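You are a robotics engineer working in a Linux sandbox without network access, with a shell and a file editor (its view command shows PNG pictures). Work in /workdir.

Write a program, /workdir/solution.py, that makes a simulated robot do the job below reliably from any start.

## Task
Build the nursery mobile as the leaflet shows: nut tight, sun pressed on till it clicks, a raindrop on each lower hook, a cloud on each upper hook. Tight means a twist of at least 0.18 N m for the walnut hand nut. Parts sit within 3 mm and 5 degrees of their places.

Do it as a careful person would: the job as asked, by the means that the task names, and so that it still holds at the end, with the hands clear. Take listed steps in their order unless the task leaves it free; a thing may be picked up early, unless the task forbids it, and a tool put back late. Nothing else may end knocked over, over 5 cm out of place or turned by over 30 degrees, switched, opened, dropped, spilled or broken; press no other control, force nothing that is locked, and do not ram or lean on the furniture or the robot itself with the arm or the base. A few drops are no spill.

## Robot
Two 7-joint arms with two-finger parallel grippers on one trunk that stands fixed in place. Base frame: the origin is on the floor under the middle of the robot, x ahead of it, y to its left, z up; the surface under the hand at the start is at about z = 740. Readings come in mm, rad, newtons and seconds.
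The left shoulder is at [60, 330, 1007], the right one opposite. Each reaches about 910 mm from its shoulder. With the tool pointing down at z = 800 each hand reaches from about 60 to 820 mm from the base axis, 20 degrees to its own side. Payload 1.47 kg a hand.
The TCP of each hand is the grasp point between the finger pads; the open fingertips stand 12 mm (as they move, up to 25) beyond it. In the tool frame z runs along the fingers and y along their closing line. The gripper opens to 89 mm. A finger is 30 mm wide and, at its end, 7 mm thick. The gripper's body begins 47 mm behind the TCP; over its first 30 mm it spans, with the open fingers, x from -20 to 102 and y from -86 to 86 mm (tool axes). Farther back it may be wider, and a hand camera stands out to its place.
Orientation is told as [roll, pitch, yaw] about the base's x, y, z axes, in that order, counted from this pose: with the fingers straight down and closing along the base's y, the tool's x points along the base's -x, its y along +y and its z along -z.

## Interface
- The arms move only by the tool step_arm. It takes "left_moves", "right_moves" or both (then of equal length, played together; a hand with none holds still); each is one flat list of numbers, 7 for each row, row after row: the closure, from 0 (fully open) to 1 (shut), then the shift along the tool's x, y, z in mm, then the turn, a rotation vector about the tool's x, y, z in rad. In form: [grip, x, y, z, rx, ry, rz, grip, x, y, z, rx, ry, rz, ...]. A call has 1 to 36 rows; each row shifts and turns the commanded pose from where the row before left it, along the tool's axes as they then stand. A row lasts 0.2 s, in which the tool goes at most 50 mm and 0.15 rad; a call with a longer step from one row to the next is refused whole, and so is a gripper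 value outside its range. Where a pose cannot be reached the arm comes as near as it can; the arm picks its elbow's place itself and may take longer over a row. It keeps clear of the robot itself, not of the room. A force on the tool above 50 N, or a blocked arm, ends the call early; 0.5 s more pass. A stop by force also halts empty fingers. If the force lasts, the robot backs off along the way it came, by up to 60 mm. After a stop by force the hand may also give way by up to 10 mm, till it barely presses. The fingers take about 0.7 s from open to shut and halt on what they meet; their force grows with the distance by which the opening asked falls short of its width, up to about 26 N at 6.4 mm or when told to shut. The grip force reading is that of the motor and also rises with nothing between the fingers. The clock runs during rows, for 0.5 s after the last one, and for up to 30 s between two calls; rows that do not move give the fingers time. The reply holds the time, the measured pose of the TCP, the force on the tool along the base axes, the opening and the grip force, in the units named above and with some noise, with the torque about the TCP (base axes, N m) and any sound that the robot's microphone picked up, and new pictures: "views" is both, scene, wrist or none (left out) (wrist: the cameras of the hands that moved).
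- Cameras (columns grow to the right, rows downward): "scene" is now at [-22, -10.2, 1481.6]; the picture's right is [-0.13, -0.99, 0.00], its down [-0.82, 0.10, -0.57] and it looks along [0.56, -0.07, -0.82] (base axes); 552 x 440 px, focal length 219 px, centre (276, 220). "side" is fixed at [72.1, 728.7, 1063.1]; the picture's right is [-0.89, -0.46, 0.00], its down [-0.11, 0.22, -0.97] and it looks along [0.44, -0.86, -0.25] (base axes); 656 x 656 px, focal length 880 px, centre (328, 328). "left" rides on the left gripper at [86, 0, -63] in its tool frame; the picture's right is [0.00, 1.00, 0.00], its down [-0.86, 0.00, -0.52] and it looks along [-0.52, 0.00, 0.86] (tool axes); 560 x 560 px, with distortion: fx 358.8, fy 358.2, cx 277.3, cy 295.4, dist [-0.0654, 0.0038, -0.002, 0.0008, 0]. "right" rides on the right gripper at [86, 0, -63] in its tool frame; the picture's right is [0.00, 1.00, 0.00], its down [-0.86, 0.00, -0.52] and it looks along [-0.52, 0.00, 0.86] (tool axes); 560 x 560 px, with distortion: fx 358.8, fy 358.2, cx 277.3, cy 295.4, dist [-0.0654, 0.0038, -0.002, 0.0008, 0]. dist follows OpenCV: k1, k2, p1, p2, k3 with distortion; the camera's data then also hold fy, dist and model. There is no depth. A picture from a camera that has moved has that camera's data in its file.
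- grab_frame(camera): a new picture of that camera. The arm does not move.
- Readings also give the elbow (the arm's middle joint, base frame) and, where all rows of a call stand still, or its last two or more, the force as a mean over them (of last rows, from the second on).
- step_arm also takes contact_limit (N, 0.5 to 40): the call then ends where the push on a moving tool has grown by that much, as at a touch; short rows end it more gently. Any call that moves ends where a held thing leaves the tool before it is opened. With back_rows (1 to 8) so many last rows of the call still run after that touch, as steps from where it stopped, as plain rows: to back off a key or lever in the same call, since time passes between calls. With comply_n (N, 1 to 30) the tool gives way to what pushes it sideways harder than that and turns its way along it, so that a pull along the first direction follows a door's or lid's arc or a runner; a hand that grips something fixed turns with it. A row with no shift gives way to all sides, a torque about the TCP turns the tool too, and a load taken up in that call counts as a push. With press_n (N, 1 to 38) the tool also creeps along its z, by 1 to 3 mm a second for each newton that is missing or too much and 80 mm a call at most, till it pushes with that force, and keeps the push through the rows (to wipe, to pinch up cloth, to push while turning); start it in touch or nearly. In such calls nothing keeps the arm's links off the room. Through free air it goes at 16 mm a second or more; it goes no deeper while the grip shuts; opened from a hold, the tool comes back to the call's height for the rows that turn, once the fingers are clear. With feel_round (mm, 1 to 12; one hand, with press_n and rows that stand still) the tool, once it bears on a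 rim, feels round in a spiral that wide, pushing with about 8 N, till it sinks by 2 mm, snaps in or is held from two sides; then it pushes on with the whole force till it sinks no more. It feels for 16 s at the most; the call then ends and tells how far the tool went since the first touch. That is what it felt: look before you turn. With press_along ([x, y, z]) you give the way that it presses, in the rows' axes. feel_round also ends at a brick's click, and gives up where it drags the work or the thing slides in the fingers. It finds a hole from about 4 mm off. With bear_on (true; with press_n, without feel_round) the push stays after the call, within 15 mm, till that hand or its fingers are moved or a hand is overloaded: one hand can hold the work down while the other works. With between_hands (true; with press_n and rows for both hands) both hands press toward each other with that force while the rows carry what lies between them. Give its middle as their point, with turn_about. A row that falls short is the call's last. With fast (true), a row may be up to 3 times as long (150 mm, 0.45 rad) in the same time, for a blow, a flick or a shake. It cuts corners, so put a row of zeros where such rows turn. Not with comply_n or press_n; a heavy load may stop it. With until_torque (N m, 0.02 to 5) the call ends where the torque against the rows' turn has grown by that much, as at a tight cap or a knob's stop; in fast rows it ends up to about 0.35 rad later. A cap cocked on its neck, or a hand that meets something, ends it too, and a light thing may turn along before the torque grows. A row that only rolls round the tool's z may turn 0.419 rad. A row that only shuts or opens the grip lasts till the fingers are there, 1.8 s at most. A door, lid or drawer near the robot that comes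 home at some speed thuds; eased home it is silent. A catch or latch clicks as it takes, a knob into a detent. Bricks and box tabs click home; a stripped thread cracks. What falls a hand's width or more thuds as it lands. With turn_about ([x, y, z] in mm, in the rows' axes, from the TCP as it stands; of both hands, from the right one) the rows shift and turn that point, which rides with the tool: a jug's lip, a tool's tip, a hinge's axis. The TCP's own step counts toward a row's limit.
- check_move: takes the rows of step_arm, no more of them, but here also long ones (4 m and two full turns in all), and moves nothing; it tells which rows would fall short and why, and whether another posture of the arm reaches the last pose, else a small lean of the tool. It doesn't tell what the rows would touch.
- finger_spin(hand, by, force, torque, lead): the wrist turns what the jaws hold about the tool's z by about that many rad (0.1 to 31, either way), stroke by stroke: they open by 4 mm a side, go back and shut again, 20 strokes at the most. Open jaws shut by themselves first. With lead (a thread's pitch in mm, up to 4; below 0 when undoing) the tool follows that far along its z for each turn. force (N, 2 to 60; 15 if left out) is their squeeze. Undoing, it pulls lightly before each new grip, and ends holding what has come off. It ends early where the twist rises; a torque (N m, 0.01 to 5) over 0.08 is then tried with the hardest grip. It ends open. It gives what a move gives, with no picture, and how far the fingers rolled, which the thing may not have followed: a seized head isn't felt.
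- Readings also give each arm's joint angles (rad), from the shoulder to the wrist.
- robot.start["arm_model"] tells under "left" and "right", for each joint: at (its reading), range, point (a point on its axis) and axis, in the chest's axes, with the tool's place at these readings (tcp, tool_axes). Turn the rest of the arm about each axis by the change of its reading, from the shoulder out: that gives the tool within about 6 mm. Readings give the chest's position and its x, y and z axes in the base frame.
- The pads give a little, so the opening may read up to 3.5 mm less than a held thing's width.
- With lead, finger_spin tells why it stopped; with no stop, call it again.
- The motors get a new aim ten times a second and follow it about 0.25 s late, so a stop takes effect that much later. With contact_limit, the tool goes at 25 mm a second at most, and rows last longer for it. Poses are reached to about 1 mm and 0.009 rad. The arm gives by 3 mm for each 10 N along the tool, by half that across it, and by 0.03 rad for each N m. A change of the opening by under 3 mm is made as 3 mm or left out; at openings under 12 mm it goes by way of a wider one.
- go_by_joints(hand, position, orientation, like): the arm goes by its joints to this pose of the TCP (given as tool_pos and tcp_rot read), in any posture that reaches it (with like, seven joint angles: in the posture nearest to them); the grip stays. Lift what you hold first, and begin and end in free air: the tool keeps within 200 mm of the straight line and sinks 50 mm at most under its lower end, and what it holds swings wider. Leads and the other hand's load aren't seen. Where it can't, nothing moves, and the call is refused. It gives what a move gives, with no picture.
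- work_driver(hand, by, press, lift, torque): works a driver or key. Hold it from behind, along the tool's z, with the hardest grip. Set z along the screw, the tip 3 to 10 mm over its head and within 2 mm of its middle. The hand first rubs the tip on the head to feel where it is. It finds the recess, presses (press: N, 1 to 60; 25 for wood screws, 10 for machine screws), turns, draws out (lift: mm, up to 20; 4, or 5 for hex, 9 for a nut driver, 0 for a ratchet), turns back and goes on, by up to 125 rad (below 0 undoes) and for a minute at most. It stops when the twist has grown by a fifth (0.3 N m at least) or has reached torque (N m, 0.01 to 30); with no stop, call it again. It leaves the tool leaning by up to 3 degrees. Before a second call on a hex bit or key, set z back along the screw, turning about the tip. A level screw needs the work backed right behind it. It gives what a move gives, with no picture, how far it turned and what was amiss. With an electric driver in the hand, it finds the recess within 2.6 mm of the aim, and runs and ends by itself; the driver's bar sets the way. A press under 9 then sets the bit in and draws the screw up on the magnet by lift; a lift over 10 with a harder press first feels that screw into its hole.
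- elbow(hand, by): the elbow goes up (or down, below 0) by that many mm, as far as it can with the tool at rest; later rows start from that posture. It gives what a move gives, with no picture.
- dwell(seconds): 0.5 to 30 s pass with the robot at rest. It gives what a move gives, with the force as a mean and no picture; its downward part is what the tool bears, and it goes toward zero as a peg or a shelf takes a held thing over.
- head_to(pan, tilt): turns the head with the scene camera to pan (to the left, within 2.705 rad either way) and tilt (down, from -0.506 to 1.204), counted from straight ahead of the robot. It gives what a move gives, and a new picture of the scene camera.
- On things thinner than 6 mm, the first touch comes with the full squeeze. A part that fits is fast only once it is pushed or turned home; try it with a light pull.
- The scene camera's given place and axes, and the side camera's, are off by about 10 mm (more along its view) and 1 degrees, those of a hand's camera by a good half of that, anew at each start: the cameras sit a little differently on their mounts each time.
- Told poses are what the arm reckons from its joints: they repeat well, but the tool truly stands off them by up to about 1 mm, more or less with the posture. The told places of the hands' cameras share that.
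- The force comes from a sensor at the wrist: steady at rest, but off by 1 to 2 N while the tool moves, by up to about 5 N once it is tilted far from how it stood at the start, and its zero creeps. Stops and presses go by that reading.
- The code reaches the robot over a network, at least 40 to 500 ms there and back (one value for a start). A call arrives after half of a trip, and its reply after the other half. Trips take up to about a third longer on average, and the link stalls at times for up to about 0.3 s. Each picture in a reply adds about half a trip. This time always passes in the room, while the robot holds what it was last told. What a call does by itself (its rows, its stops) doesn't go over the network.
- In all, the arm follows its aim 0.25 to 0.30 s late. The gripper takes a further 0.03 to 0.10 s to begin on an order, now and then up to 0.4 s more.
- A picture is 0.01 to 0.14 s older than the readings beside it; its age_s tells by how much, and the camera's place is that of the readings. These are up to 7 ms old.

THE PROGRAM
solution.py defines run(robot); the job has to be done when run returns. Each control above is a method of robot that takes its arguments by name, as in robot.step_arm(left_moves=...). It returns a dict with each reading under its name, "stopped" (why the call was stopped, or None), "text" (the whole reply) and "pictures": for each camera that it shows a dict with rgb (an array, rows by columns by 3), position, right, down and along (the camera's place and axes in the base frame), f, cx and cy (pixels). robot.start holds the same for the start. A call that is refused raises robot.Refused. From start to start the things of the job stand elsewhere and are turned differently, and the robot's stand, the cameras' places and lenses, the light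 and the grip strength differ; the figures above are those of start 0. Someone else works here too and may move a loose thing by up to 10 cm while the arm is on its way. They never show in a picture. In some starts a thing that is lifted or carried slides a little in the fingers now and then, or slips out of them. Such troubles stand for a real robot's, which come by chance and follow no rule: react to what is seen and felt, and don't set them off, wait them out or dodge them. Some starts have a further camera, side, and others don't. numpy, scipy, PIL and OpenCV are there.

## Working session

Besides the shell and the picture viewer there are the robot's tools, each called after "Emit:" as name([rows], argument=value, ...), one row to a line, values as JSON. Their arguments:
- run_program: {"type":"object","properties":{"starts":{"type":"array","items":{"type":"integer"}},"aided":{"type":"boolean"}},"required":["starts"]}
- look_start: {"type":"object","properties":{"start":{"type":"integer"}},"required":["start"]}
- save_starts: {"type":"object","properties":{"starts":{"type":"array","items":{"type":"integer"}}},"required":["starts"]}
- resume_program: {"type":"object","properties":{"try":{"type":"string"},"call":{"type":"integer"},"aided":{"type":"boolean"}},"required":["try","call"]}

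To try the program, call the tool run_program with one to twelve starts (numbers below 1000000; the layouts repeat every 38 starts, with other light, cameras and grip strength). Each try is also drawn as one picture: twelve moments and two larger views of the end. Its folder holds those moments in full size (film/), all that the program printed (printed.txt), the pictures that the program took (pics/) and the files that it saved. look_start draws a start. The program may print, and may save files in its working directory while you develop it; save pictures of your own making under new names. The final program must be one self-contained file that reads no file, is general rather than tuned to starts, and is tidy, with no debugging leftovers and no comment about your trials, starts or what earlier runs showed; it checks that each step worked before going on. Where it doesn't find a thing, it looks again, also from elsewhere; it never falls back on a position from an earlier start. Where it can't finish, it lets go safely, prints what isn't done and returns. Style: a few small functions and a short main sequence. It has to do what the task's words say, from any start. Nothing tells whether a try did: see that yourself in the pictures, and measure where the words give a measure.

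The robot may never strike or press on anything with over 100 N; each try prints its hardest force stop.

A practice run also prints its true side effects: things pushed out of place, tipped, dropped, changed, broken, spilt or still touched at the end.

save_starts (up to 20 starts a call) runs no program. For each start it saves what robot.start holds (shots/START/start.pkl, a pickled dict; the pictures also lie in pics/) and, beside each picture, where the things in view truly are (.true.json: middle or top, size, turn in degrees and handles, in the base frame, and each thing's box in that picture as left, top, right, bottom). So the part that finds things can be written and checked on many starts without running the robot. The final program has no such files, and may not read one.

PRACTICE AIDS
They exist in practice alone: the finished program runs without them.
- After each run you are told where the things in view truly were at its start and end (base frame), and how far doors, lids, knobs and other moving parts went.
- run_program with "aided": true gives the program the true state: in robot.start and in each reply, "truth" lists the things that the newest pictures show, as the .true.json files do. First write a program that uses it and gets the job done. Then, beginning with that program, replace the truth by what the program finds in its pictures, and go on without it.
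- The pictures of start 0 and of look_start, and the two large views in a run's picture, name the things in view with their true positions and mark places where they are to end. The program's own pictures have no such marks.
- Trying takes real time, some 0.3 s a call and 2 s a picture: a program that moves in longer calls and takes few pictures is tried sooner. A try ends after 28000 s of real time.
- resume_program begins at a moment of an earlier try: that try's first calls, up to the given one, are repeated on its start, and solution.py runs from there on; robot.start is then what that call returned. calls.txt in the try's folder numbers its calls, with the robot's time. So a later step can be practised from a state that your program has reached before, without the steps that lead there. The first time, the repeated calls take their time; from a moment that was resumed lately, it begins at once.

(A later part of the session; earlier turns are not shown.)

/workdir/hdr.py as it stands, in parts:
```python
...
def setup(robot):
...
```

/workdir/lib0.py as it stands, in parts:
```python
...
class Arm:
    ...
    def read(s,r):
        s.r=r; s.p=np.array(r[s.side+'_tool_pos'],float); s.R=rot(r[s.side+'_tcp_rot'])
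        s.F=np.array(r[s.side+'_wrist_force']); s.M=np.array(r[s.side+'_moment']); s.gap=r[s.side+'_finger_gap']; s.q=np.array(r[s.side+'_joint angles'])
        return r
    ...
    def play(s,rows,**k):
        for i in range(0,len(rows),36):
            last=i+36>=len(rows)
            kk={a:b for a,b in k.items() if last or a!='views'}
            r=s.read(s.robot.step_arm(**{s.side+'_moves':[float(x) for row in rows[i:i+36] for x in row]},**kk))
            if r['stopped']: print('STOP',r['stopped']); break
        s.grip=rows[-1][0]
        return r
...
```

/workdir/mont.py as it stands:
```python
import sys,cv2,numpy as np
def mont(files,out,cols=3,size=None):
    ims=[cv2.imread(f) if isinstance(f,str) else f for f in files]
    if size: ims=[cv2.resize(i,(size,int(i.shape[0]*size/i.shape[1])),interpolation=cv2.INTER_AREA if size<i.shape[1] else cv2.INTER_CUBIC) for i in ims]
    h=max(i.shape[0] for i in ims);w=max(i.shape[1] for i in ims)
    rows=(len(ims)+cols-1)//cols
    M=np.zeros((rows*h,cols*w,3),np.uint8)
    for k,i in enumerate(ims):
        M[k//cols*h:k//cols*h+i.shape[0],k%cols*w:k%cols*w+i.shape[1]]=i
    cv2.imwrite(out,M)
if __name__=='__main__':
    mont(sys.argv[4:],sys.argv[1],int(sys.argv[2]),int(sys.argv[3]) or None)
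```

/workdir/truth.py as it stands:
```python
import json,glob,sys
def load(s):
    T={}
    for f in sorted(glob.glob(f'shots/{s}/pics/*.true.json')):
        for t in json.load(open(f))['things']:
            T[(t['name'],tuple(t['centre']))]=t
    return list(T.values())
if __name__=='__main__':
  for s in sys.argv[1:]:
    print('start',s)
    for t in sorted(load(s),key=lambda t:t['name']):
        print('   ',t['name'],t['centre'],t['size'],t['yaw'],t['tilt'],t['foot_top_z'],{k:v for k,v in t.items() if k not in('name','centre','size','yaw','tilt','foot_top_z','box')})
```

```bash
cd /workdir; cut -c1-1200 runs/010_start0/printed.txt; tail -12 runs/010_start0/calls.txt
```

```text
jgo [ 400 -300 1060] [-0.1  0.4  0.2] [ 0.09 -0.47 -0.    2.22 -0.    1.39 -1.55] [ 0.01  0.   -0.01 -0.   -0.    0.    0.01] 185.3 None
jgo [ 405 -108 1040] [ 0.5 -0.5 -0.4] [ 0.9   0.28  0.    1.48  0.    1.38 -1.44] [-0.04  0.01  0.05 -0.01 -0.02  0.01  0.01] 190.0 None
nut pre 201.4 p [ 405.  -108.6  772.9] rot [0.0, -0.001, 0.801] F [-0.2  0.  -0.3] M [-0.01 -0.03  0.  ] gap 44.1 0.1 []
nut shut 204.1 p [ 404.9 -109.   772.7] rot [-0.003, 0.005, 0.801] F [0.2 0.  0. ] M [-0.02  0.01 -0.01] gap 29.7 25.5 []
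jgo [ 460.   -8. 1029.] [0.4 0.3 0. ] [ 0.7   0.15 -0.    1.68  0.    1.31 -1.64] [-0.03  0.    0.04 -0.   -0.01  0.    0.01] 207.2 None
nut above 209.3 p [460.1  -8.  991.7] rot [0.002, 0.0, 0.801] F [ 0.2  0.  -0.3] M [-0.02  0.04  0.  ] gap 29.7 25.9 []
nut down 211.8 p [459.9  -8.3 970.5] rot [-0.005, -0.005, 0.793] F [ 0.1 -0.2 -0.1] M [0.02 0.03 0.  ] gap 29.7 25.6 []
bottom at 944.8
spin 272.8 p [460.4  -8.2 967.1] rot [-0.009, 0.002, -0.255] F [0.5 0.  0. ] M [ 0.    0.07 -0.01] gap 44.4 0.1 ['fingers rolled: 16.755', 'strokes: 6']
spin 332.6 p [461.   -7.3 964.2] rot [0.007, 0.007, -0.253] F [ 0.1 -0.5 -0.2] M [0.07 0.02 0.01] gap 44.4 0.1 ['fingers rolled: 15.708', 'strokes: 6']
spin 398.9 p [460.7  -7.4 963. ] rot [0.011, -0.009, 1.531] F [ 0.7 -0.3  0.1] M [ 0.04  0.12 -0.01] gap 44.4 0.1 ['fingers rolled: 10.786', 'strokes: 7']
spin 467.8 p [459.   -8.5 962.7] rot [0.007, 0.004, -0.395] F [ 0.6 -0.2  0.4] M [ 0.02  0.09 -0.01] gap 44.4 0.1 ['fingers rolled: 11.345', 'strokes: 10']
spin 537.4 p [459.9  -8.2 963. ] rot [-0.002, -0.012, -0.382] F [ 0.5 -0.1  0. ] M [0.01 0.09 0.  ] gap 44.4 0.0 ['fingers rolled: 15.708', 'strokes: 7']
spin 597.8 p [458.4  -5.5 963.2] rot [-0.012, -0.003, -0.37] F [ 1.1 -0.3  0.5] M [ 0.05  0.17 -0.01] gap 44.4 0.0 ['fingers rolled: 15.708', 'strokes: 6']
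spin 667.0 p [459.4  -4.9 963.6] rot [-0.005, 0.012, 0.697] F [ 0.7 -0.2  0.4] M [0.02 0.11 0.  ] gap 44.4 0.0 ['fingers rolled: 11.502', 'strokes: 8']
{'stopped': None, 'text': 'time: 667.0\nleft_tool_pos: [459.4, -4.9, 963.6]\nleft_tcp_rot: [-0.005, 0.012, 0.697]\nleft_wrist_force: [0.7, -0.2, 0.4]\nleft_mean force: [0.83, -0.39, 0.4]\nleft_moment: [0.02, 0.11, 0.0]\nleft_finger_gap: 44.4\nleft_grasp_force: 0.0\nleft_joint angles: [0.248, 0.192, 0.482, 1.84, -0.084, 1.129, -1.688]\nleft_elbow: [153.0, 282.0, 1286.0]\nright_tool_pos: [400.0, -298.9, 1059.8]\nright_tcp_rot: [-0.003, 0.0, -1.499]\nright_wrist_force: [0.3, -0.7, 0.2]\nright_mean force: [0.27, -0.76, 0.31]\nright_moment: [0.13, 0.04, 0.02]\nright_finger_gap: 45.5\nright_grasp_force: 0.0\nright_joint angles: [0.105, -0.466, -0.01, 2.218, -0.005, 1.393, -1.546]\nright_elbow: [-23.9, -338.9, 1292.1]\nchest position: [-0.1, 0.1, 1007.0]\nchest axes: [[1.0, 0.0, 0.0], [0.0, 1.0, 0.0], [0.0, 0.0, 1.0]]\nhead pan, tilt: [-0.127, 0.97]\nhardest press of base, trunk or arm so far: 47 N\nstops so far: 2\nfingers rolled: 11.502\nstrokes: 8', 'time': 667.0, 'chest position': [-0.1, 0.1, 1007.0], 'chest axes': [[1.0, 0.0, 0.0], [0.0, 1.0, 0.0], [0.0, 0.0, 1.0]], 'head pan, tilt': [-0.127, 0.97], 'hardest press of base, trunk or arm so far': '47 N', 'stops so far': 2, 'fingers rol
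after 668.4 p [459.4  -4.9 963.6] rot [-0.005, 0.012, 0.697] F [ 0.9 -0.1  0.4] M [ 0.01  0.14 -0.01] gap 40.2 0.1 []
133 332.7 s grab_frame
134 398.9 s finger_spin
135 399.0 s grab_frame
136 467.8 s finger_spin
137 467.9 s grab_frame
138 537.4 s finger_spin
139 537.5 s grab_frame
140 597.8 s finger_spin
141 597.8 s grab_frame
142 667.0 s finger_spin
143 667.1 s grab_frame
144 668.4 s step_arm
```

```bash
cd /workdir; ls runs/010_start0/pics/*.png | tail -14 | tr '\n' ' '; python - <<'E'
import glob,cv2
from mont import mont
F=sorted(glob.glob('runs/010_start0/pics/*_side.png'))[-8:]
ims=[cv2.resize(cv2.imread(f)[190:480,220:440],None,fx=2,fy=2,interpolation=cv2.INTER_CUBIC) for f in F]
F=sorted(glob.glob('runs/010_start0/pics/*_left.png'))[-4:]
mont(ims+[cv2.resize(cv2.imread(f),(440,440)) for f in F],'v/a.png',4)
E
```

```text
runs/010_start0/pics/151_left.png runs/010_start0/pics/153_left.png runs/010_start0/pics/157_left.png runs/010_start0/pics/160_side.png runs/010_start0/pics/163_side.png runs/010_start0/pics/166_side.png runs/010_start0/pics/169_side.png runs/010_start0/pics/172_side.png runs/010_start0/pics/175_side.png runs/010_start0/pics/178_side.png runs/010_start0/pics/181_side.png runs/010_start0/pics/182_left.png 
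```

View /workdir/v/a.png

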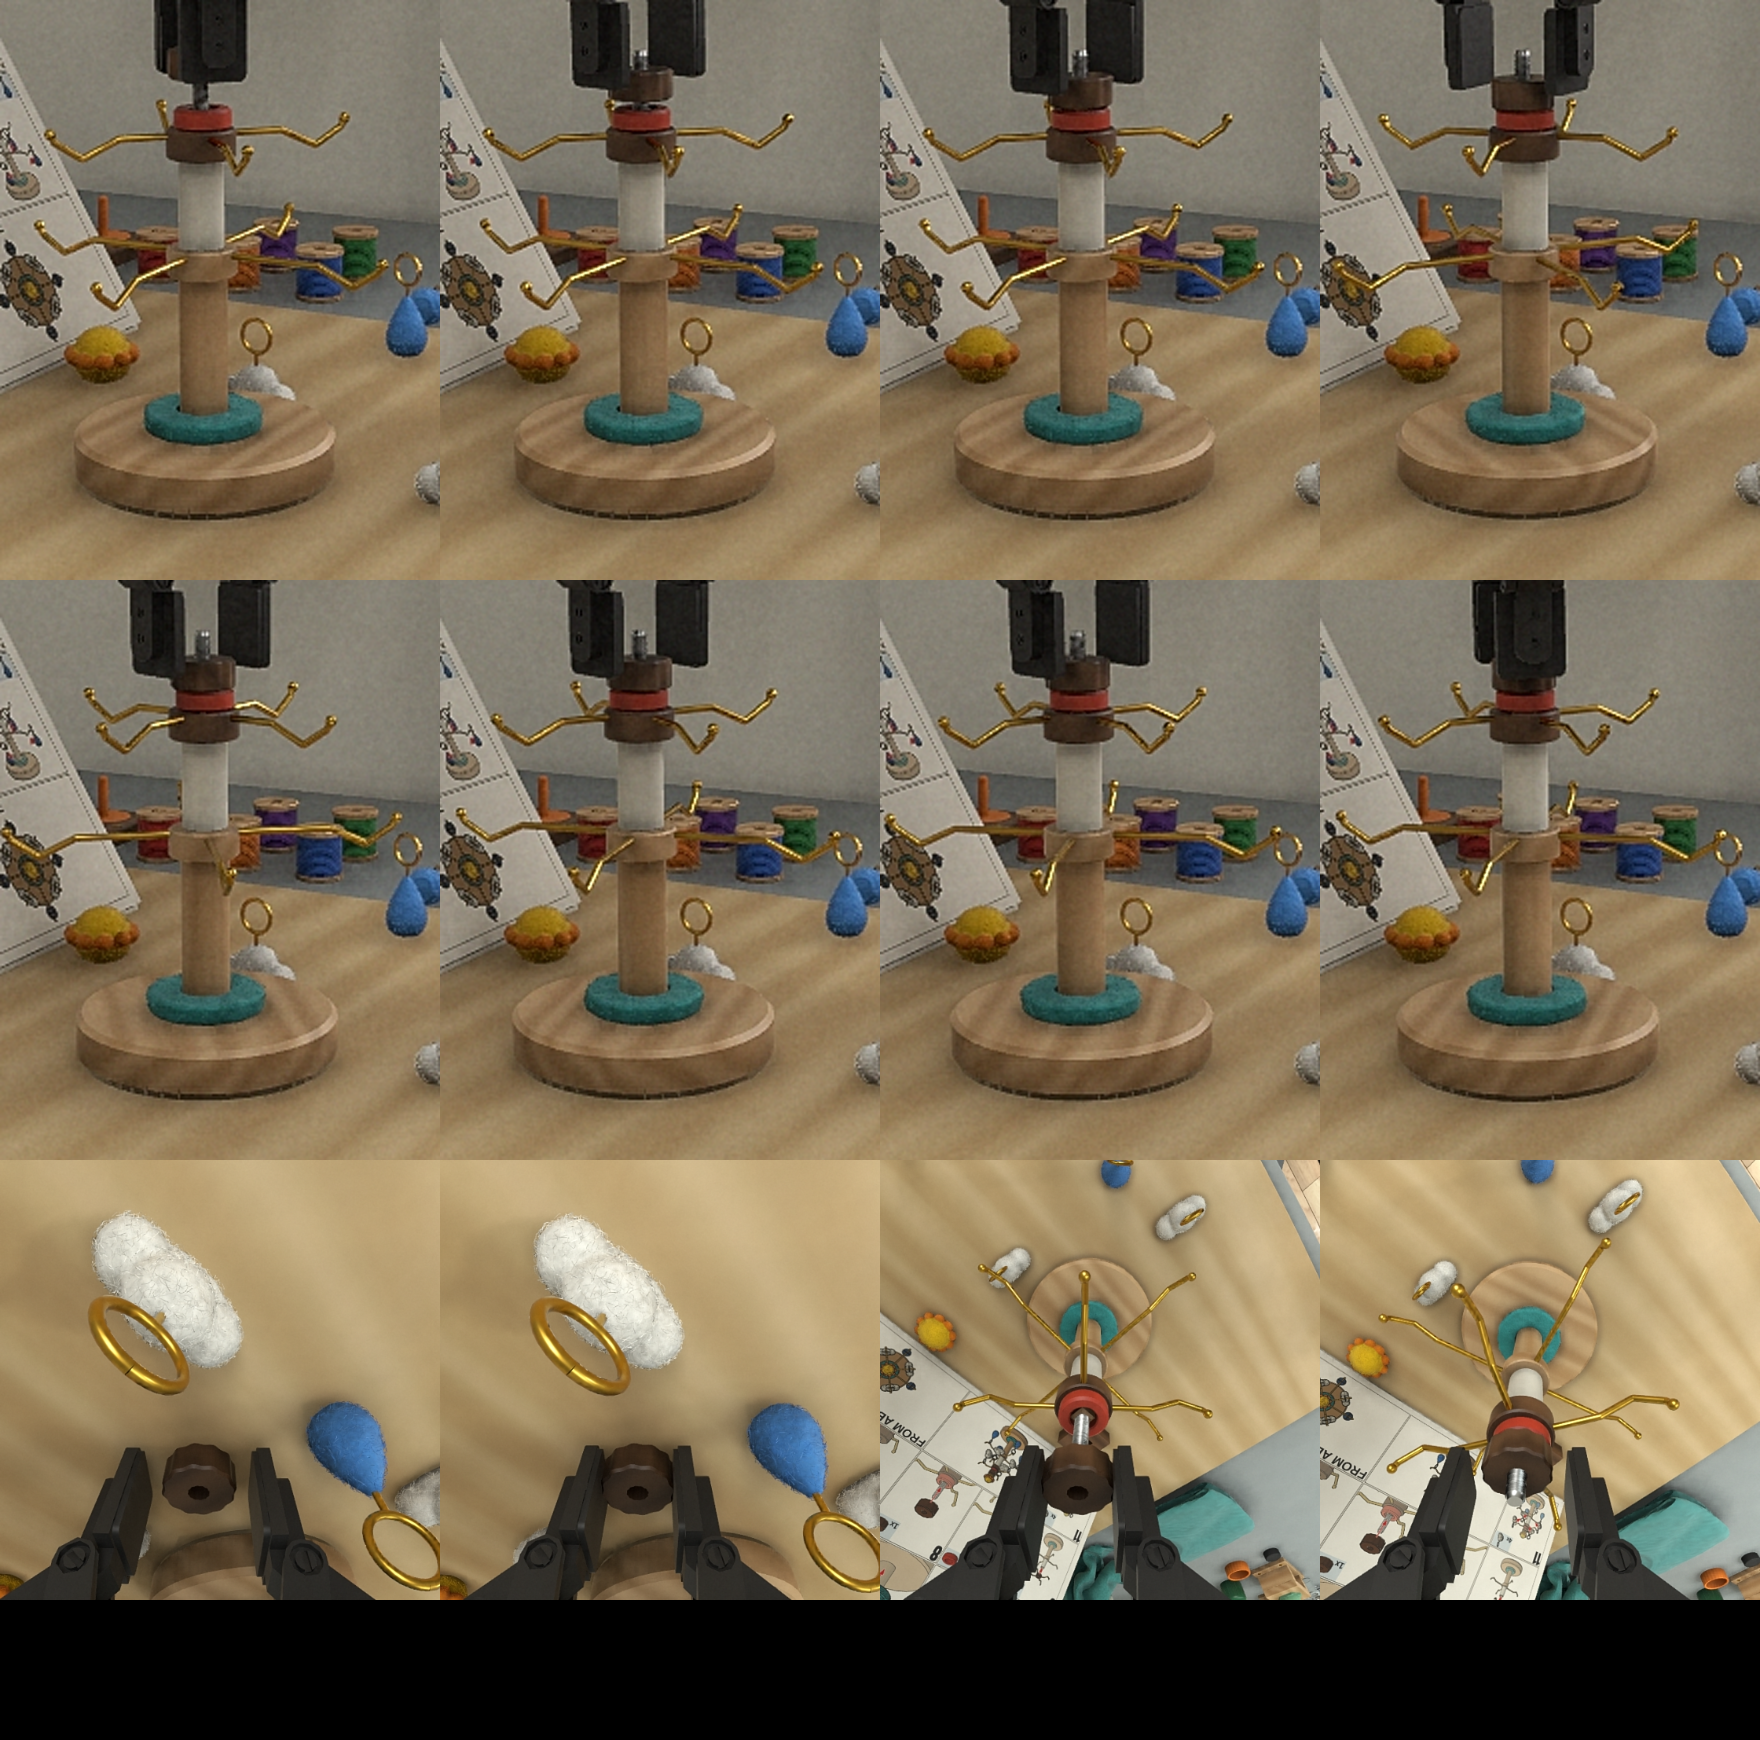

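```bash
cd /workdir; sed -n 115,132p runs/010_start0/calls.txt | tr '\n' ';'; cat > solution.py <<'E'
import os,sys,pickle
def run(robot):
    sys.path.insert(0,'/workdir')
    from hdr import setup,rot,np,Rot
    L,R,say,snap,side,G=setup(robot)
    bx,by,ya=460.05,-8.1,-.024
    L.grip=1; off=25.7
    L.go([bx,by,931+off],rot([0,0,.8]),step=2.5,contact_limit=3); say(L,'down'); print('bottom',L.p[2]-off)
    z=L.p[2]
    L.set(G(42)); L.go([bx,by,z],rot([0,0,3.1]),turn=.14); say(L,'back'); print(L.q)
    R0=rot([0,0,3.1]); tot=0
    for i in range(20):
        L.set(1); 
        y0=L.R.copy()
        L.play([[1,0,0,0,0,0,0]]*3+[[1,0,0,0,0,0,.3]]*8,press_n=15,until_torque=.12); say(L,'turn')
        a=Rot.from_matrix(y0.T@L.R).as_rotvec()[2]; tot+=a; print('turned',round(a,2),round(tot,2),L.q)
        if L.r['stopped']: break
        L.set(G(42)); L.play([[G(42),0,0,0,0,0,-a/7]]*7); L.go([bx,by,z-tot/6.283*1.25],R0)
    side()
    for i in range(10):
        L.play([[1,0,0,0,0,0,.05]]+[[1,0,0,0,0,0,0]]*2,press_n=20); say(L,'fine')
        if abs(L.M[2])>.3: break
    side()
    L.set(G(42)); snap(L,'open')
E
```

```text
115 185.3 s go_by_joints;116 187.5 s step_arm;117 190.0 s go_by_joints;118 191.2 s step_arm;119 192.5 s step_arm;120 200.3 s step_arm;121 201.4 s step_arm;122 203.0 s step_arm;123 204.1 s step_arm;124 206.0 s step_arm;125 207.2 s go_by_joints;126 208.2 s step_arm;127 209.3 s step_arm;128 211.8 s step_arm;129 211.9 s grab_frame;130 272.8 s finger_spin;131 272.9 s grab_frame;132 332.6 s finger_spin;
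```

Emit:
resume_program(try="010_start0", call=129)

```text
start 0: the program ran to its end; ended at 381 s after 99 calls; force stops 0; side effects: none; picture: runs/011_start0/film.png
truly, at the start (base frame, mm): mobile post middle [578.0, 99.0, 852.0], turned -91.0 degrees; teal felt ring middle [566.0, 240.0, 752.0], turned -91.0 degrees; large hook cross middle [385.0, 184.0, 756.0], turned -91.0 degrees; white spacer sleeve middle [340.0, 24.0, 769.0], turned 79.0 degrees; small hook cross middle [530.0, -210.0, 756.0], turned -91.0 degrees; red spacer ring middle [282.0, 45.0, 752.0], turned -136.0 degrees; blue felt raindrop middle [348.0, -89.0, 779.0], turned 128.0 degrees; white felt cloud middle [356.0, -166.0, 774.0], turned -91.0 degrees; blue felt raindrop middle [468.0, -357.0, 750.0], turned 177.0 degrees; white felt cloud middle [380.0, -257.0, 774.0], turned -91.0 degrees; blue felt raindrop middle [445.0, -245.0, 779.0], turned -19.0 degrees; white felt cloud middle [329.0, -21.0, 774.0], turned -9.0 degrees; blue felt raindrop middle [341.0, -345.0, 772.0], turned 81.0 degrees; white felt cloud middle [478.0, -104.0, 774.0], turned 171.0 degrees; walnut hand nut middle [405.0, -108.0, 754.0], turned 173.0 degrees; yellow felt sun middle [587.0, -121.0, 762.0], turned -91.0 degrees
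truly, at the end (base frame, mm): mobile post middle [460.0, -9.0, 854.0], turned -83.0 degrees; teal felt ring middle [460.0, -9.0, 776.0], turned -82.0 degrees; large hook cross middle [460.0, -9.0, 858.0], turned -82.0 degrees; white spacer sleeve middle [460.0, -8.0, 885.0], turned 86.0 degrees; small hook cross middle [460.0, -9.0, 915.0], turned -80.0 degrees; red spacer ring middle [461.0, -9.0, 926.0], turned -132.0 degrees; blue felt raindrop middle [348.0, -89.0, 779.0], turned 128.0 degrees; white felt cloud middle [356.0, -166.0, 774.0], turned -91.0 degrees; blue felt raindrop middle [468.0, -357.0, 750.0], turned 177.0 degrees; white felt cloud middle [380.0, -257.0, 774.0], turned -91.0 degrees; blue felt raindrop middle [445.0, -245.0, 779.0], turned -19.0 degrees; white felt cloud middle [329.0, -21.0, 774.0], turned -9.0 degrees; blue felt raindrop middle [341.0, -345.0, 772.0], turned 81.0 degrees; white felt cloud middle [478.0, -104.0, 774.0], turned 171.0 degrees; walnut hand nut middle [460.0, -9.0, 938.0], turned 152.0 degrees; yellow felt sun middle [587.0, -121.0, 762.0], turned -91.0 degrees
] M [0.07 0.11 0.02] gap 30.1 25.7 []
turned 2.4 28.77 [ 0.276  0.215  0.461  1.843 -0.105  1.103 -1.67 ]
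turn 332.2 p [461.9  -9.2 956.9] rot [-0.011, -0.005, 0.703] F [-0.8  0.9 14.8] M [0.16 0.08 0.02] gap 29.0 25.4 []
turned 2.4 31.17 [ 0.271  0.208  0.468  1.841 -0.108  1.105 -1.662]
turn 341.4 p [461.5  -9.3 951.6] rot [-0.007, -0.007, 0.7] F [-0.5  0.6 13.1] M [0.1  0.19 0.03] gap 30.1 25.8 []
turned 2.4 33.56 [ 0.265  0.215  0.475  1.848 -0.117  1.096 -1.656]
turn 350.0 p [461.5 -10.  953.6] rot [-0.009, 0.003, 0.696] F [ 0.1  0.2 13.8] M [0.06 0.29 0.01] gap 29.0 26.1 []
turned 2.4 35.97 [ 0.262  0.215  0.478  1.843 -0.105  1.101 -1.669]
turn 358.3 p [461.6  -9.4 951.8] rot [-0.011, 0.002, 0.7] F [-0.1  1.5 14. ] M [0.08 0.24 0.04] gap 30.1 25.9 []
turned 2.4 38.37 [ 0.26   0.215  0.478  1.85  -0.106  1.094 -1.665]
STOP stopped in row 6 (left hand): the torque grew by the amount asked; the commanded pose is now the measured one
turn 365.6 p [460.7  -9.  953.1] rot [0.003, 0.01, 2.798] F [0.3 0.2 0. ] M [-0.03  0.11 -0.09] gap 29.0 25.6 ['stopped in row 6 (left hand): the torque grew by the amount asked; the commanded pose is now the measured one']
turned 0.3 38.67 [ 0.436  0.194  0.286  1.854 -0.061  1.091  0.401]
fine 367.1 p [464.7 -11.  952.7] rot [0.003, 0.023, 2.75] F [-0.1  1.3 16.5] M [0.14 0.09 0.01] gap 29.0 25.9 []
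fine 368.4 p [464.8 -11.8 952.6] rot [0.004, 0.023, 2.707] F [-0.9  0.8 19.1] M [0.1  0.02 0.12] gap 29.0 26.5 []
fine 369.6 p [465.  -11.7 951.6] rot [0.004, 0.026, 2.656] F [-0.4  0.6 19. ] M [0.09 0.11 0.18] gap 29.0 25.6 []
fine 370.8 p [464.  -11.5 946.2] rot [0.001, 0.021, 2.601] F [-0.5  0.7 13.2] M [0.06 0.02 0.1 ] gap 29.0 25.5 []
fine 372.1 p [464.5 -11.8 946.1] rot [0.003, 0.024, 2.552] F [-0.8  1.4 18.9] M [0.05 0.16 0.1 ] gap 29.0 25.9 []
fine 373.3 p [464.2 -12.5 946.2] rot [0.002, 0.024, 2.504] F [-0.5  1.1 20.4] M [0.13 0.16 0.11] gap 29.0 25.7 []
fine 374.7 p [464.4 -12.2 946.2] rot [0.004, 0.026, 2.454] F [-0.8  0.3 19.2] M [0.   0.14 0.13] gap 29.0 26.2 []
fine 376.0 p [464.3 -12.4 946.2] rot [0.003, 0.032, 2.401] F [-1.4  0.3 19.6] M [0.02 0.26 0.13] gap 29.0 25.5 []
fine 377.2 p [464.2 -12.6 946.1] rot [0.0, 0.026, 2.353] F [-1.2  0.2 18.8] M [-0.1   0.15  0.13] gap 29.0 25.7 []
fine 378.4 p [464.  -12.6 946. ] rot [-0.002, 0.03, 2.301] F [-1.1  0.  19.1] M [-0.13  0.28  0.13] gap 29.0 26.0 []
open 381.1 p [464.2 -12.6 945.6] rot [0.0, 0.028, 2.304] F [ 0.4 -0.4 -0.4] M [ 0.05  0.08 -0.01] gap 42.0 0.0 []
```

```bash
cd /workdir; cut -c1-260 runs/011_start0/printed.txt; tail -2 runs/011_start0/calls.txt
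```

```text
STOP stopped in row 5 (left hand): the force on the tool changed by as much as was asked; the commanded pose now lies on the row's line, as far along as the tool got
down 213.9 p [460.4  -8.3 963.9] rot [0.002, 0.002, 0.801] F [ 0.   0.  -0.1] M [-0.03  0.03  0.  ] gap 29.7 25.9 ["stopped in row 5 (left hand): the force on the tool changed by as much as was asked; the commanded pose now lies on the row's line, as far along
bottom 938.1999999999999
back 219.1 p [459.9  -7.9 964. ] rot [0.006, 0.0, 3.101] F [-0.3  0.2 -0.2] M [-0.05 -0.04  0.  ] gap 41.6 0.0 []
[ 0.78   0.18  -0.087  1.829  0.021  1.129  0.646]
turn 223.2 p [461.1  -9.3 958.8] rot [-0.003, -0.002, 0.707] F [-0.8  0.7 11.9] M [0.13 0.08 0.01] gap 29.7 26.1 []
turned 2.39 2.39 [ 0.571  0.19   0.141  1.834 -0.03   1.115 -1.712]
turn 231.5 p [461.3 -10.4 958.6] rot [-0.007, 0.002, 0.701] F [-1.8  0.6 14.2] M [0.19 0.27 0.02] gap 28.7 25.6 []
turned 2.4 4.79 [ 0.506  0.194  0.211  1.833 -0.042  1.114 -1.707]
turn 240.7 p [462.3  -9.4 957.4] rot [-0.005, 0.002, 0.696] F [-0.3  1.3 13.7] M [0.09 0.2  0.04] gap 30.1 25.6 []
turned 2.4 7.19 [ 0.452  0.199  0.269  1.831 -0.056  1.114 -1.705]
turn 249.7 p [461.2 -10.  960. ] rot [-0.005, -0.005, 0.691] F [-0.9  0.4 15. ] M [0.02 0.17 0.02] gap 29.0 25.8 []
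turned 2.4 9.59 [ 0.415  0.199  0.314  1.829 -0.072  1.119 -1.696]
turn 258.8 p [461.   -9.5 955.7] rot [-0.01, -0.005, 0.704] F [-0.5  1.3 14.4] M [0.09 0.23 0.01] gap 29.0 25.5 []
turned 2.4 11.98 [ 0.386  0.195  0.344  1.848 -0.079  1.098 -1.681]
turn 268.0 p [460.9  -9.1 955.4] rot [-0.012, -0.002, 0.705] F [-0.8  0.7 13.3] M [0.04 0.14 0.02] gap 29.0 26.2 []
turned 2.4 14.38 [ 0.36   0.197  0.37   1.85  -0.079  1.096 -1.679]
turn 278.2 p [461.4  -9.  955.3] rot [-0.009, -0.005, 0.698] F [-1.1  1.  14.6] M [0.19 0.09 0.  ] gap 29.0 25.4 []
turned 2.4 16.78 [ 0.337  0.202  0.394  1.845 -0.091  1.101 -1.677]
turn 288.2 p [461.5  -9.3 951.3] rot [-0.012, 0.002, 0.696] F [-1.   1.1 13.9] M [0.1  0.28 0.01] gap 29.0 25.6 []
turned 2.4 19.18 [ 0.316  0.208  0.415  1.854 -0.089  1.087 -1.682]
turn 297.1 p [461.1  -8.9 955.8] rot [-0.009, 0.006, 0.7] F [ 0.2  0.5 15. ] M [0.06 0.16 0.02] gap 29.0 25.6 []
turned 2.39 21.57 [ 0.305  0.204  0.428  1.845 -0.087  1.103 -1.679]
turn 305.8 p [461.4 -10.7 954. ] rot [-0.004, -0.007, 0.698] F [-0.8  0.6 14.2] M [0.12 0.14 0.01] gap 29.0 25.7 []
turned 2.4 23.97 [ 0.298  0.215  0.443  1.838 -0.11   1.107 -1.662]
turn 314.6 p [462.  -10.1 953.2] rot [-0.009, 0.003, 0.7] F [-1.5  1.4 15.1] M [0.22 0.28 0.02] gap 28.7 26.0 []
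turned 2.4 26.37 [ 0.284  0.215  0.452  1.841 -0.099  1.101 -1.67 ]
turn 323.0 p [461.9  -9.6 952.8] rot [-0.005, 0.0, 0.695] F [-1.2  1.2 13.8] M [0.07 0.11 0.02] gap 30.1 25.7 []
turned 2.4 28.77 [ 0.276  0.215  0.461  1.843 -0.105  1.103 -1.67 ]
turn 332.2 p [461.9  -9.2 956.9] rot [-0.011, -0.005, 0.703] F [-0.8  0.9 14.8] M [0.16 0.08 0.02] gap 29.0 25.4 []
turned 2.4 31.17 [ 0.271  0.208  0.468  1.841 -0.108  1.105 -1.662]
turn 341.4 p [461.5  -9.3 951.6] rot [-0.007, -0.007, 0.7] F [-0.5  0.6 13.1] M [0.1  0.19 0.03] gap 30.1 25.8 []
turned 2.4 33.56 [ 0.265  0.215  0.475  1.848 -0.117  1.096 -1.656]
turn 350.0 p [461.5 -10.  953.6] rot [-0.009, 0.003, 0.696] F [ 0.1  0.2 13.8] M [0.06 0.29 0.01] gap 29.0 26.1 []
turned 2.4 35.97 [ 0.262  0.215  0.478  1.843 -0.105  1.101 -1.669]
turn 358.3 p [461.6  -9.4 951.8] rot [-0.011, 0.002, 0.7] F [-0.1  1.5 14. ] M [0.08 0.24 0.04] gap 30.1 25.9 []
turned 2.4 38.37 [ 0.26   0.215  0.478  1.85  -0.106  1.094 -1.665]
STOP stopped in row 6 (left hand): the torque grew by the amount asked; the commanded pose is now the measured one
turn 365.6 p [460.7  -9.  953.1] rot [0.003, 0.01, 2.798] F [0.3 0.2 0. ] M [-0.03  0.11 -0.09] gap 29.0 25.6 ['stopped in row 6 (left hand): the torque grew by the amount asked; the commanded pose is now the measured one']
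turned 0.3 38.67 [ 0.436  0.194  0.286  1.854 -0.061  1.091  0.401]
fine 367.1 p [464.7 -11.  952.7] rot [0.003, 0.023, 2.75] F [-0.1  1.3 16.5] M [0.14 0.09 0.01] gap 29.0 25.9 []
fine 368.4 p [464.8 -11.8 952.6] rot [0.004, 0.023, 2.707] F [-0.9  0.8 19.1] M [0.1  0.02 0.12] gap 29.0 26.5 []
fine 369.6 p [465.  -11.7 951.6] rot [0.004, 0.026, 2.656] F [-0.4  0.6 19. ] M [0.09 0.11 0.18] gap 29.0 25.6 []
fine 370.8 p [464.  -11.5 946.2] rot [0.001, 0.021, 2.601] F [-0.5  0.7 13.2] M [0.06 0.02 0.1 ] gap 29.0 25.5 []
fine 372.1 p [464.5 -11.8 946.1] rot [0.003, 0.024, 2.552] F [-0.8  1.4 18.9] M [0.05 0.16 0.1 ] gap 29.0 25.9 []
fine 373.3 p [464.2 -12.5 946.2] rot [0.002, 0.024, 2.504] F [-0.5  1.1 20.4] M [0.13 0.16 0.11] gap 29.0 25.7 []
fine 374.7 p [464.4 -12.2 946.2] rot [0.004, 0.026, 2.454] F [-0.8  0.3 19.2] M [0.   0.14 0.13] gap 29.0 26.2 []
fine 376.0 p [464.3 -12.4 946.2] rot [0.003, 0.032, 2.401] F [-1.4  0.3 19.6] M [0.02 0.26 0.13] gap 29.0 25.5 []
fine 377.2 p [464.2 -12.6 946.1] rot [0.0, 0.026, 2.353] F [-1.2  0.2 18.8] M [-0.1   0.15  0.13] gap 29.0 25.7 []
fine 378.4 p [464.  -12.6 946. ] rot [-0.002, 0.03, 2.301] F [-1.1  0.  19.1] M [-0.13  0.28  0.13] gap 29.0 26.0 []
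open 381.1 p [464.2 -12.6 945.6] rot [0.0, 0.028, 2.304] F [ 0.4 -0.4 -0.4] M [ 0.05  0.08 -0.01] gap 42.0 0.0 []
227 380.1 s step_arm
228 381.1 s step_arm
```

```bash
cd /workdir
python - <<'E'
from truth import load
import numpy as np,pickle
for s in range(38):
    T=load(s); p=[t for t in T if 'post' in t['name']]
    if not p: print(s,'no post'); continue
    b=np.array(p[0]['centre'][:2])+[-118,-107]
    d=lambda c,y:int(np.hypot(c[0]-60,c[1]-y))
    S=pickle.load(open(f'shots/{s}/start.pkl','rb'))
    o=f"{s:2d} b{b.astype(int).tolist()} L{d(b,330)} R{d(b,-330)} y{p[0]['yaw']:.0f} ch{np.round(S['chest position']).astype(int).tolist()}|"
    for t in sorted(T,key=lambda t:t['name']):
        n={'blue':'D','larg':'LX','red ':'red','smal':'sx','teal':'teal','waln':'nut','yell':'sun','mobi':None}.get(t['name'][:4],'C' if 'cloud' in t['name'] else 'slv')
        if n is None: continue
        c=np.array(t['centre'][:2]); r=c-b
        o+=f" {n}{int(r[0])},{int(r[1])}"+('*' if t['tilt']>5 else '')
    print(o)
E
```

```text
 0 b[460, -8] L523 R513 y-91 ch[0, 0, 1007]| D-112,-81 D8,-349* D-15,-237 D-119,-337 LX-75,192 red-178,53 sx70,-202 teal106,248 nut-55,-100 C-104,-158 C-80,-249 C-131,-13 C18,-96 slv-120,32 sun127,-113
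 1 b[410, 42] L453 R510 y-91 ch[0, 0, 1007]| D-39,-336 D-121,-325 D-149,-208 D-188,-331 LX-75,192 red-112,44 sx70,-202 teal106,248 nut-179,-109 C39,-321* C-42,-184 C-116,-67 C-41,-117 slv74,172 sun127,-113
 2 b[460, -8] L523 R513 y-91 ch[0, 0, 1007]| D-104,-94 D-136,-326 D-36,-103 D-122,-213 LX-75,192 red-118,-4 sx70,-202 teal106,248 nut-109,56 C-33,-209 C-161,-112 C8,-284 C-75,-311* slv52,179 sun127,-113
 3 b[460, 92] L465 R581 y-91 ch[0, 0, 1007]| D33,-105 D-44,-336 D13,-318 D-172,-336 LX-75,192 red-40,-191 sx70,-202 teal106,248 nut-171,-172 C-108,4 C-106,-246 C-63,-116 C-107,-180 slv66,175 sun104,-29
 4 b[460, -8] L523 R513 y-91 ch[0, 0, 1007]| D-16,-127 D-100,-336 D-183,-156 D-66,-110 LX-75,192 red-172,-36 sx70,-202 teal106,248 nut3,-307* C-116,-67 C-84,-203 C-156,-336 C-175,-242 slv182,239 sun127,-113
 5 b[410, 42] L453 R510 y-91 ch[0, 0, 1007]| D-112,27 D-110,-34 D-120,-315 D5,-295 LX-75,192 red-181,12 sx70,-202 teal106,248 nut-100,-89 C-32,-188 C-162,-126 C-153,-247 C-73,-258 slv187,236 sun127,-113
 6 b[410, 42] L453 R510 y-91 ch[0, 0, 1007]| D-177,-158 D-106,-51 D-37,-99 D40,-292 LX-75,192 red-102,12 sx70,-202 teal106,248 nut-165,-6 C-51,-244 C-103,-127 C-167,42 C-115,-336 slv104,173 sun127,-113
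 7 b[410, -58] L522 R443 y-91 ch[0, 0, 1007]| D-119,-61 D-167,-54 D-109,31 D-114,-213 LX-75,192 red-175,60 sx70,-202 teal106,247 nut-125,-145 C15,-327 C-155,-330 C-45,-124 C-82,-292 slv104,172 sun103,-102
 8 b[510, -8] L562 R553 y-91 ch[0, 0, 1007]| D-117,-247 D-110,-334 D-136,-172 D-172,-345* LX-75,192 red-108,-23 sx70,-202 teal106,248 nut-149,-105 C-42,-97 C-24,-256 C-42,-159 C-39,-334 slv197,235 sun114,-93
 9 b[410, 42] L453 R510 y-91 ch[0, 0, 1007]| D-109,-113 D-145,-186 D-121,-241 D-161,-331 LX-75,192 red-112,43 sx70,-202 teal106,248 nut-111,-60 C-43,-259 C-78,-336 C-43,-197 C15,-295 slv11,-100 sun127,-113
10 b[460, 92] L465 R581 y-91 ch[0, 0, 1007]| D-176,-348* D-180,-106 D-22,-132 D-135,-180 LX-75,192 red-179,-237 sx70,-202 teal106,248 nut-115,11 C-113,-91 C-5,-333 C65,-297 C-90,-334 slv69,180 sun127,-113
11 b[460, 92] L465 R581 y-91 ch[0, 0, 1007]| D-166,-224 D-179,-165 D-96,-66 D-139,-314 LX-75,192 red-96,60 sx70,-202 teal106,247 nut-173,-25 C-108,-125 C-46,-330 C-75,-233 C47,-320* slv164,233 sun127,-113
12 b[460, 92] L465 R581 y-91 ch[0, 0, 1007]| D-167,54 D-116,-86 D53,-331 D-111,-327 LX-75,192 red-18,-100 sx70,-202 teal106,247 nut-160,-136 C-91,-171 C-17,-342* C-107,-27 C-47,-221 slv-118,65 sun113,24
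13 b[460, 92] L465 R581 y-91 ch[0, 0, 1007]| D-78,-92 D-23,-179 D-90,-237 D-176,-201 LX-75,192 red-116,-38 sx70,-202 teal106,247 nut-13,-110 C-36,-275 C-136,-340* C5,-330 C100,-295 slv88,179 sun127,-113
14 b[460, 92] L465 R581 y-91 ch[0, 0, 1007]| D-5,-290 D-117,43 D-171,-249 D-118,-227 LX-75,192 red-164,59 sx70,-202 teal106,248 nut-137,-35 C-44,-201 C-50,-337 C-172,-142 C63,-343* slv104,173 sun127,-113
15 b[410, -8] L486 R475 y-91 ch[0, 0, 1007]| D-40,-237 D-101,-51 D-81,-96 D-178,29 LX-75,192 red-132,23 sx70,-202 teal106,248 nut-160,-35 C41,-288 C-157,-163 C-101,-236 C-105,-317 slv177,246 sun104,-57
16 b[460, 92] L465 R581 y-91 ch[0, 0, 1007]| D-134,32 D-168,-139 D53,-351* D-127,-125 LX-75,192 red-7,-111 sx70,-202 teal106,247 nut-43,-161 C-51,-289 C-100,-58 C-129,-231 C-166,-334 slv83,168 sun127,-113
17 b[460, 92] L465 R581 y-91 ch[0, 0, 1007]| D-147,-96 D-142,8 D-162,-241 D-54,-329 LX-75,192 red-156,-178 sx70,-202 teal106,248 nut-132,-320 C-104,-158 C24,-322* C-42,-159 C-114,-239 slv-106,-43 sun102,22
18 b[410, 42] L453 R510 y-91 ch[0, 0, 1007]| D-176,-196 D-106,-81 D-47,-116 D-149,-296 LX-75,192 red-103,-129 sx70,-202 teal106,247 nut-170,-20 C27,-105 C-114,-22 C-45,-193 C-58,-313* slv104,172 sun113,42
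19 b[510, 42] L534 R583 y-91 ch[0, 0, 1007]| D-151,-30 D-100,-186 D-153,-172 D-37,-164 LX-95,286 red85,170 sx70,-202 teal106,248 nut-115,19 C39,-100 C-137,-317* C10,-338* C-78,-342* slv43,223 sun127,-113
20 b[610, 42] L620 R663 y-91 ch[0, 0, 1007]| D-167,-81 D-160,59 D-31,-155 D-151,-342* LX-75,192 red-98,43 sx70,-202 teal106,248 nut-169,-144 C-103,-58 C-96,-220 C-107,-170 C-21,-270 slv61,181 sun118,9
21 b[410, 42] L453 R510 y-91 ch[0, 0, 1007]| D-174,41 D-2,-102 D-117,-71 D-15,-220 LX-75,192 red-102,24 sx70,-202 teal88,207 nut-177,-48 C-151,-204 C-127,-291 C-78,-218 C35,-300 slv179,230 sun127,-113
22 b[460, 92] L465 R581 y-91 ch[0, 0, 1007]| D-111,-89 D-170,-101 D-115,-191 D-185,-345* LX-75,192 red-132,58 sx70,-202 teal79,217 nut-165,-6 C38,-290 C-30,-328 C-97,-141 C-64,-248 slv185,234 sun127,-113
23 b[460, 92] L465 R581 y-91 ch[0, 0, 1007]| D-172,-236 D-60,-119 D-81,-320 D-135,-331 LX-75,192 red-137,40 sx70,-202 teal106,248 nut-151,-108 C-111,-183 C-107,-266 C-1,-319* C-44,-247 slv87,178 sun102,-109
24 b[460, 142] L441 R618 y-91 ch[0, 0, 1007]| D-161,-224 D-125,-315 D-48,-190 D-171,-347* LX-75,192 red-138,41 sx75,-181 teal106,247 nut-138,-61 C-99,-122 C-162,-161 C24,-330 C-51,-335* slv80,190 sun114,-14
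25 b[460, 92] L465 R581 y-91 ch[0, 0, 1007]| D-52,-231 D-102,-26 D-62,-94 D-162,-291 LX-75,192 red-179,-212 sx70,-202 teal106,248 nut-151,-140 C-113,-327 C-47,-315 C-28,-158 C37,-300 slv104,173 sun121,56
26 b[410, -8] L486 R475 y-91 ch[0, 0, 1007]| D-122,-252 D-43,-346* D-183,-168 D-171,-255 LX-75,192 red-127,-105 sx70,-202 teal106,248 nut-130,12 C-104,-158 C-51,-137 C55,-292 C-64,-241 slv126,178 sun113,-15
27 b[510, 92] L509 R616 y-91 ch[0, 0, 1007]| D-99,-239 D21,-323 D-151,-159 D-29,-331 LX-75,192 red-164,59 sx70,-202 teal77,184 nut-176,-21 C-116,-12 C-125,-336 C-27,-133 C-157,-269 slv-97,-74 sun114,-43
28 b[510, 42] L534 R583 y-91 ch[0, 0, 1007]| D-67,-99 D-116,-217 D42,-321 D-169,-320 LX-75,192 red-116,-110 sx70,-202 teal106,248 nut-107,19 C-183,-203 C-139,-261 C-42,-159 C-74,-298 slv183,248 sun113,25
29 b[410, 92] L423 R548 y-91 ch[0, 0, 1007]| D-87,-331 D-66,-223 D9,-294 D-116,66 LX-75,192 red-137,-70 sx70,-202 teal106,248 nut-180,-17 C-159,-286 C-113,12 C-160,-199 C20,-111 slv104,173 sun109,-10
30 b[460, -8] L523 R513 y-91 ch[0, 0, 1007]| D-131,71 D-177,-345* D-123,-246 D-114,-65 LX-89,281 red-79,136 sx70,-202 teal106,248 nut-156,125 C-20,-338* C-113,-125 C-123,-189 C-49,-110 slv84,161 sun118,5
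31 b[510, -58] L594 R525 y-91 ch[0, 0, 1007]| D-176,-140 D-112,-31 D-170,-197 D-89,-345* LX-75,192 red-113,-197 sx70,-202 teal106,247 nut105,170 C-178,-260 C-158,-333 C-41,-108 C-30,-212 slv55,181 sun127,-113
32 b[460, 92] L465 R581 y-91 ch[0, 0, 1007]| D-167,-81 D-168,-173 D-64,-327 D26,-335 LX-75,192 red-116,-164 sx70,-202 teal106,248 nut-158,-21 C-93,-106 C-35,-246 C-25,-162 C35,-108 slv123,169 sun114,-28
33 b[410, 42] L453 R510 y-91 ch[0, 0, 1007]| D-159,-337 D-105,-96 D-106,19 D-152,-79 LX-75,192 red-164,59 sx70,-202 teal106,248 nut-165,-6 C-71,-156 C-97,-219 C-80,-332 C-163,-171 slv104,173 sun127,-113
34 b[460, -8] L523 R513 y-91 ch[0, 0, 1007]| D-45,-128 D-76,-344* D-26,-312 D-146,-254 LX-75,192 red-111,-59 sx70,-202 teal87,199 nut-162,-146 C7,-95 C-155,-339* C-97,-206 C-44,-247 slv179,236 sun127,-113
35 b[460, 92] L465 R581 y-91 ch[0, 0, 1007]| D49,-333 D-101,5 D-109,-258 D-46,-281 LX-75,192 red-156,3 sx70,-202 teal106,248 nut-150,-77 C-155,-205 C-47,-178 C-123,-332 C28,-282 slv72,181 sun102,-105
36 b[510, 42] L534 R583 y-91 ch[0, 0, 1007]| D34,-295 D-116,-100 D-169,-68 D-171,-255 LX-75,192 red-106,-38 sx52,-183 teal106,248 nut-175,35 C-59,-119 C-82,-231 C-158,-333 C-70,-292 slv84,185 sun119,-83
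37 b[510, -8] L562 R553 y-91 ch[0, 0, 1007]| D-93,-155 D17,-354* D-144,-100 D-148,-337 LX-93,271 red-27,-110 sx70,-202 teal106,248 nut-7,116 C-97,-95 C-54,-343* C-108,-31 C-130,-255 slv104,173 sun127,-113
```

```bash
cd /workdir; grep -n "" runs/011_start0/calls.txt | sed -n 128,136p | tr '\n' ';'; cat > solution.py <<'E'
import os,sys,pickle
def run(robot):
    sys.path.insert(0,'/workdir')
    from hdr import setup,rot,np,Rot
    L,R,say,snap,side,G=setup(robot)
    bx,by,ya=460.05,-8.1,-.024
    # left leaves the nut on the stud and holds the base, right turns
    L.grip=1; L.set(G(44)); L.go([bx,by,1050]); 
    az=2.36; u=np.array([np.cos(az),np.sin(az),0]); Rv=rot([0,-.66,az-np.pi]); tip=np.array([bx,by,771+9.])+47*u; t=tip-Rv@[0,0,24]
    L.jgo([400,150,1050],rot([0,0,0]),0); L.set(1); L.jgo(t-Rv@[0,0,130],Rv,0); L.go(t+[0,0,6]); L.go(t-[0,0,6],step=2,contact_limit=3); say(L,'touch')
    L.set(1,6,press_n=25,press_along=[float(v) for v in L.R.T@[0,0,-1]],bear_on=True); say(L,'bear'); side()
    Rv=rot([0,0,-2.6]); R.jgo([bx,by,1050],Rv,0); R.set(G(44)); R.go([bx,by,964],Rv);R.go([bx,by,964],Rv); snap(R,'pre')
    for i in range(5):
        r=R.read(robot.finger_spin(hand='right',by=31,force=15,torque=.25,lead=1.25)); say(R,'spin'); L.read(r); say(L,'holder'); side()
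        if r['stopped']: break
    R.grip=G(44); R.set(1); say(R,'shut')
    for i in range(6):
        R.play([[1,0,0,0,0,0,.05]]+[[1,0,0,0,0,0,0]]*2); say(R,'fine')
    R.set(G(44)); snap(R,'open'); R.go([bx,by,1050]); L.read(R.r); L.go(L.p+[0,0,10]); L.go(L.p-L.R@[0,0,130]); side()
E
```

```text
128:128 211.8 s step_arm;129:129 211.9 s grab_frame;130:130 213.9 s step_arm;131:131 215.0 s step_arm;132:132 219.1 s step_arm;133:133 220.4 s step_arm;134:134 223.2 s step_arm;135:135 224.7 s step_arm;136:136 226.7 s step_arm;
```

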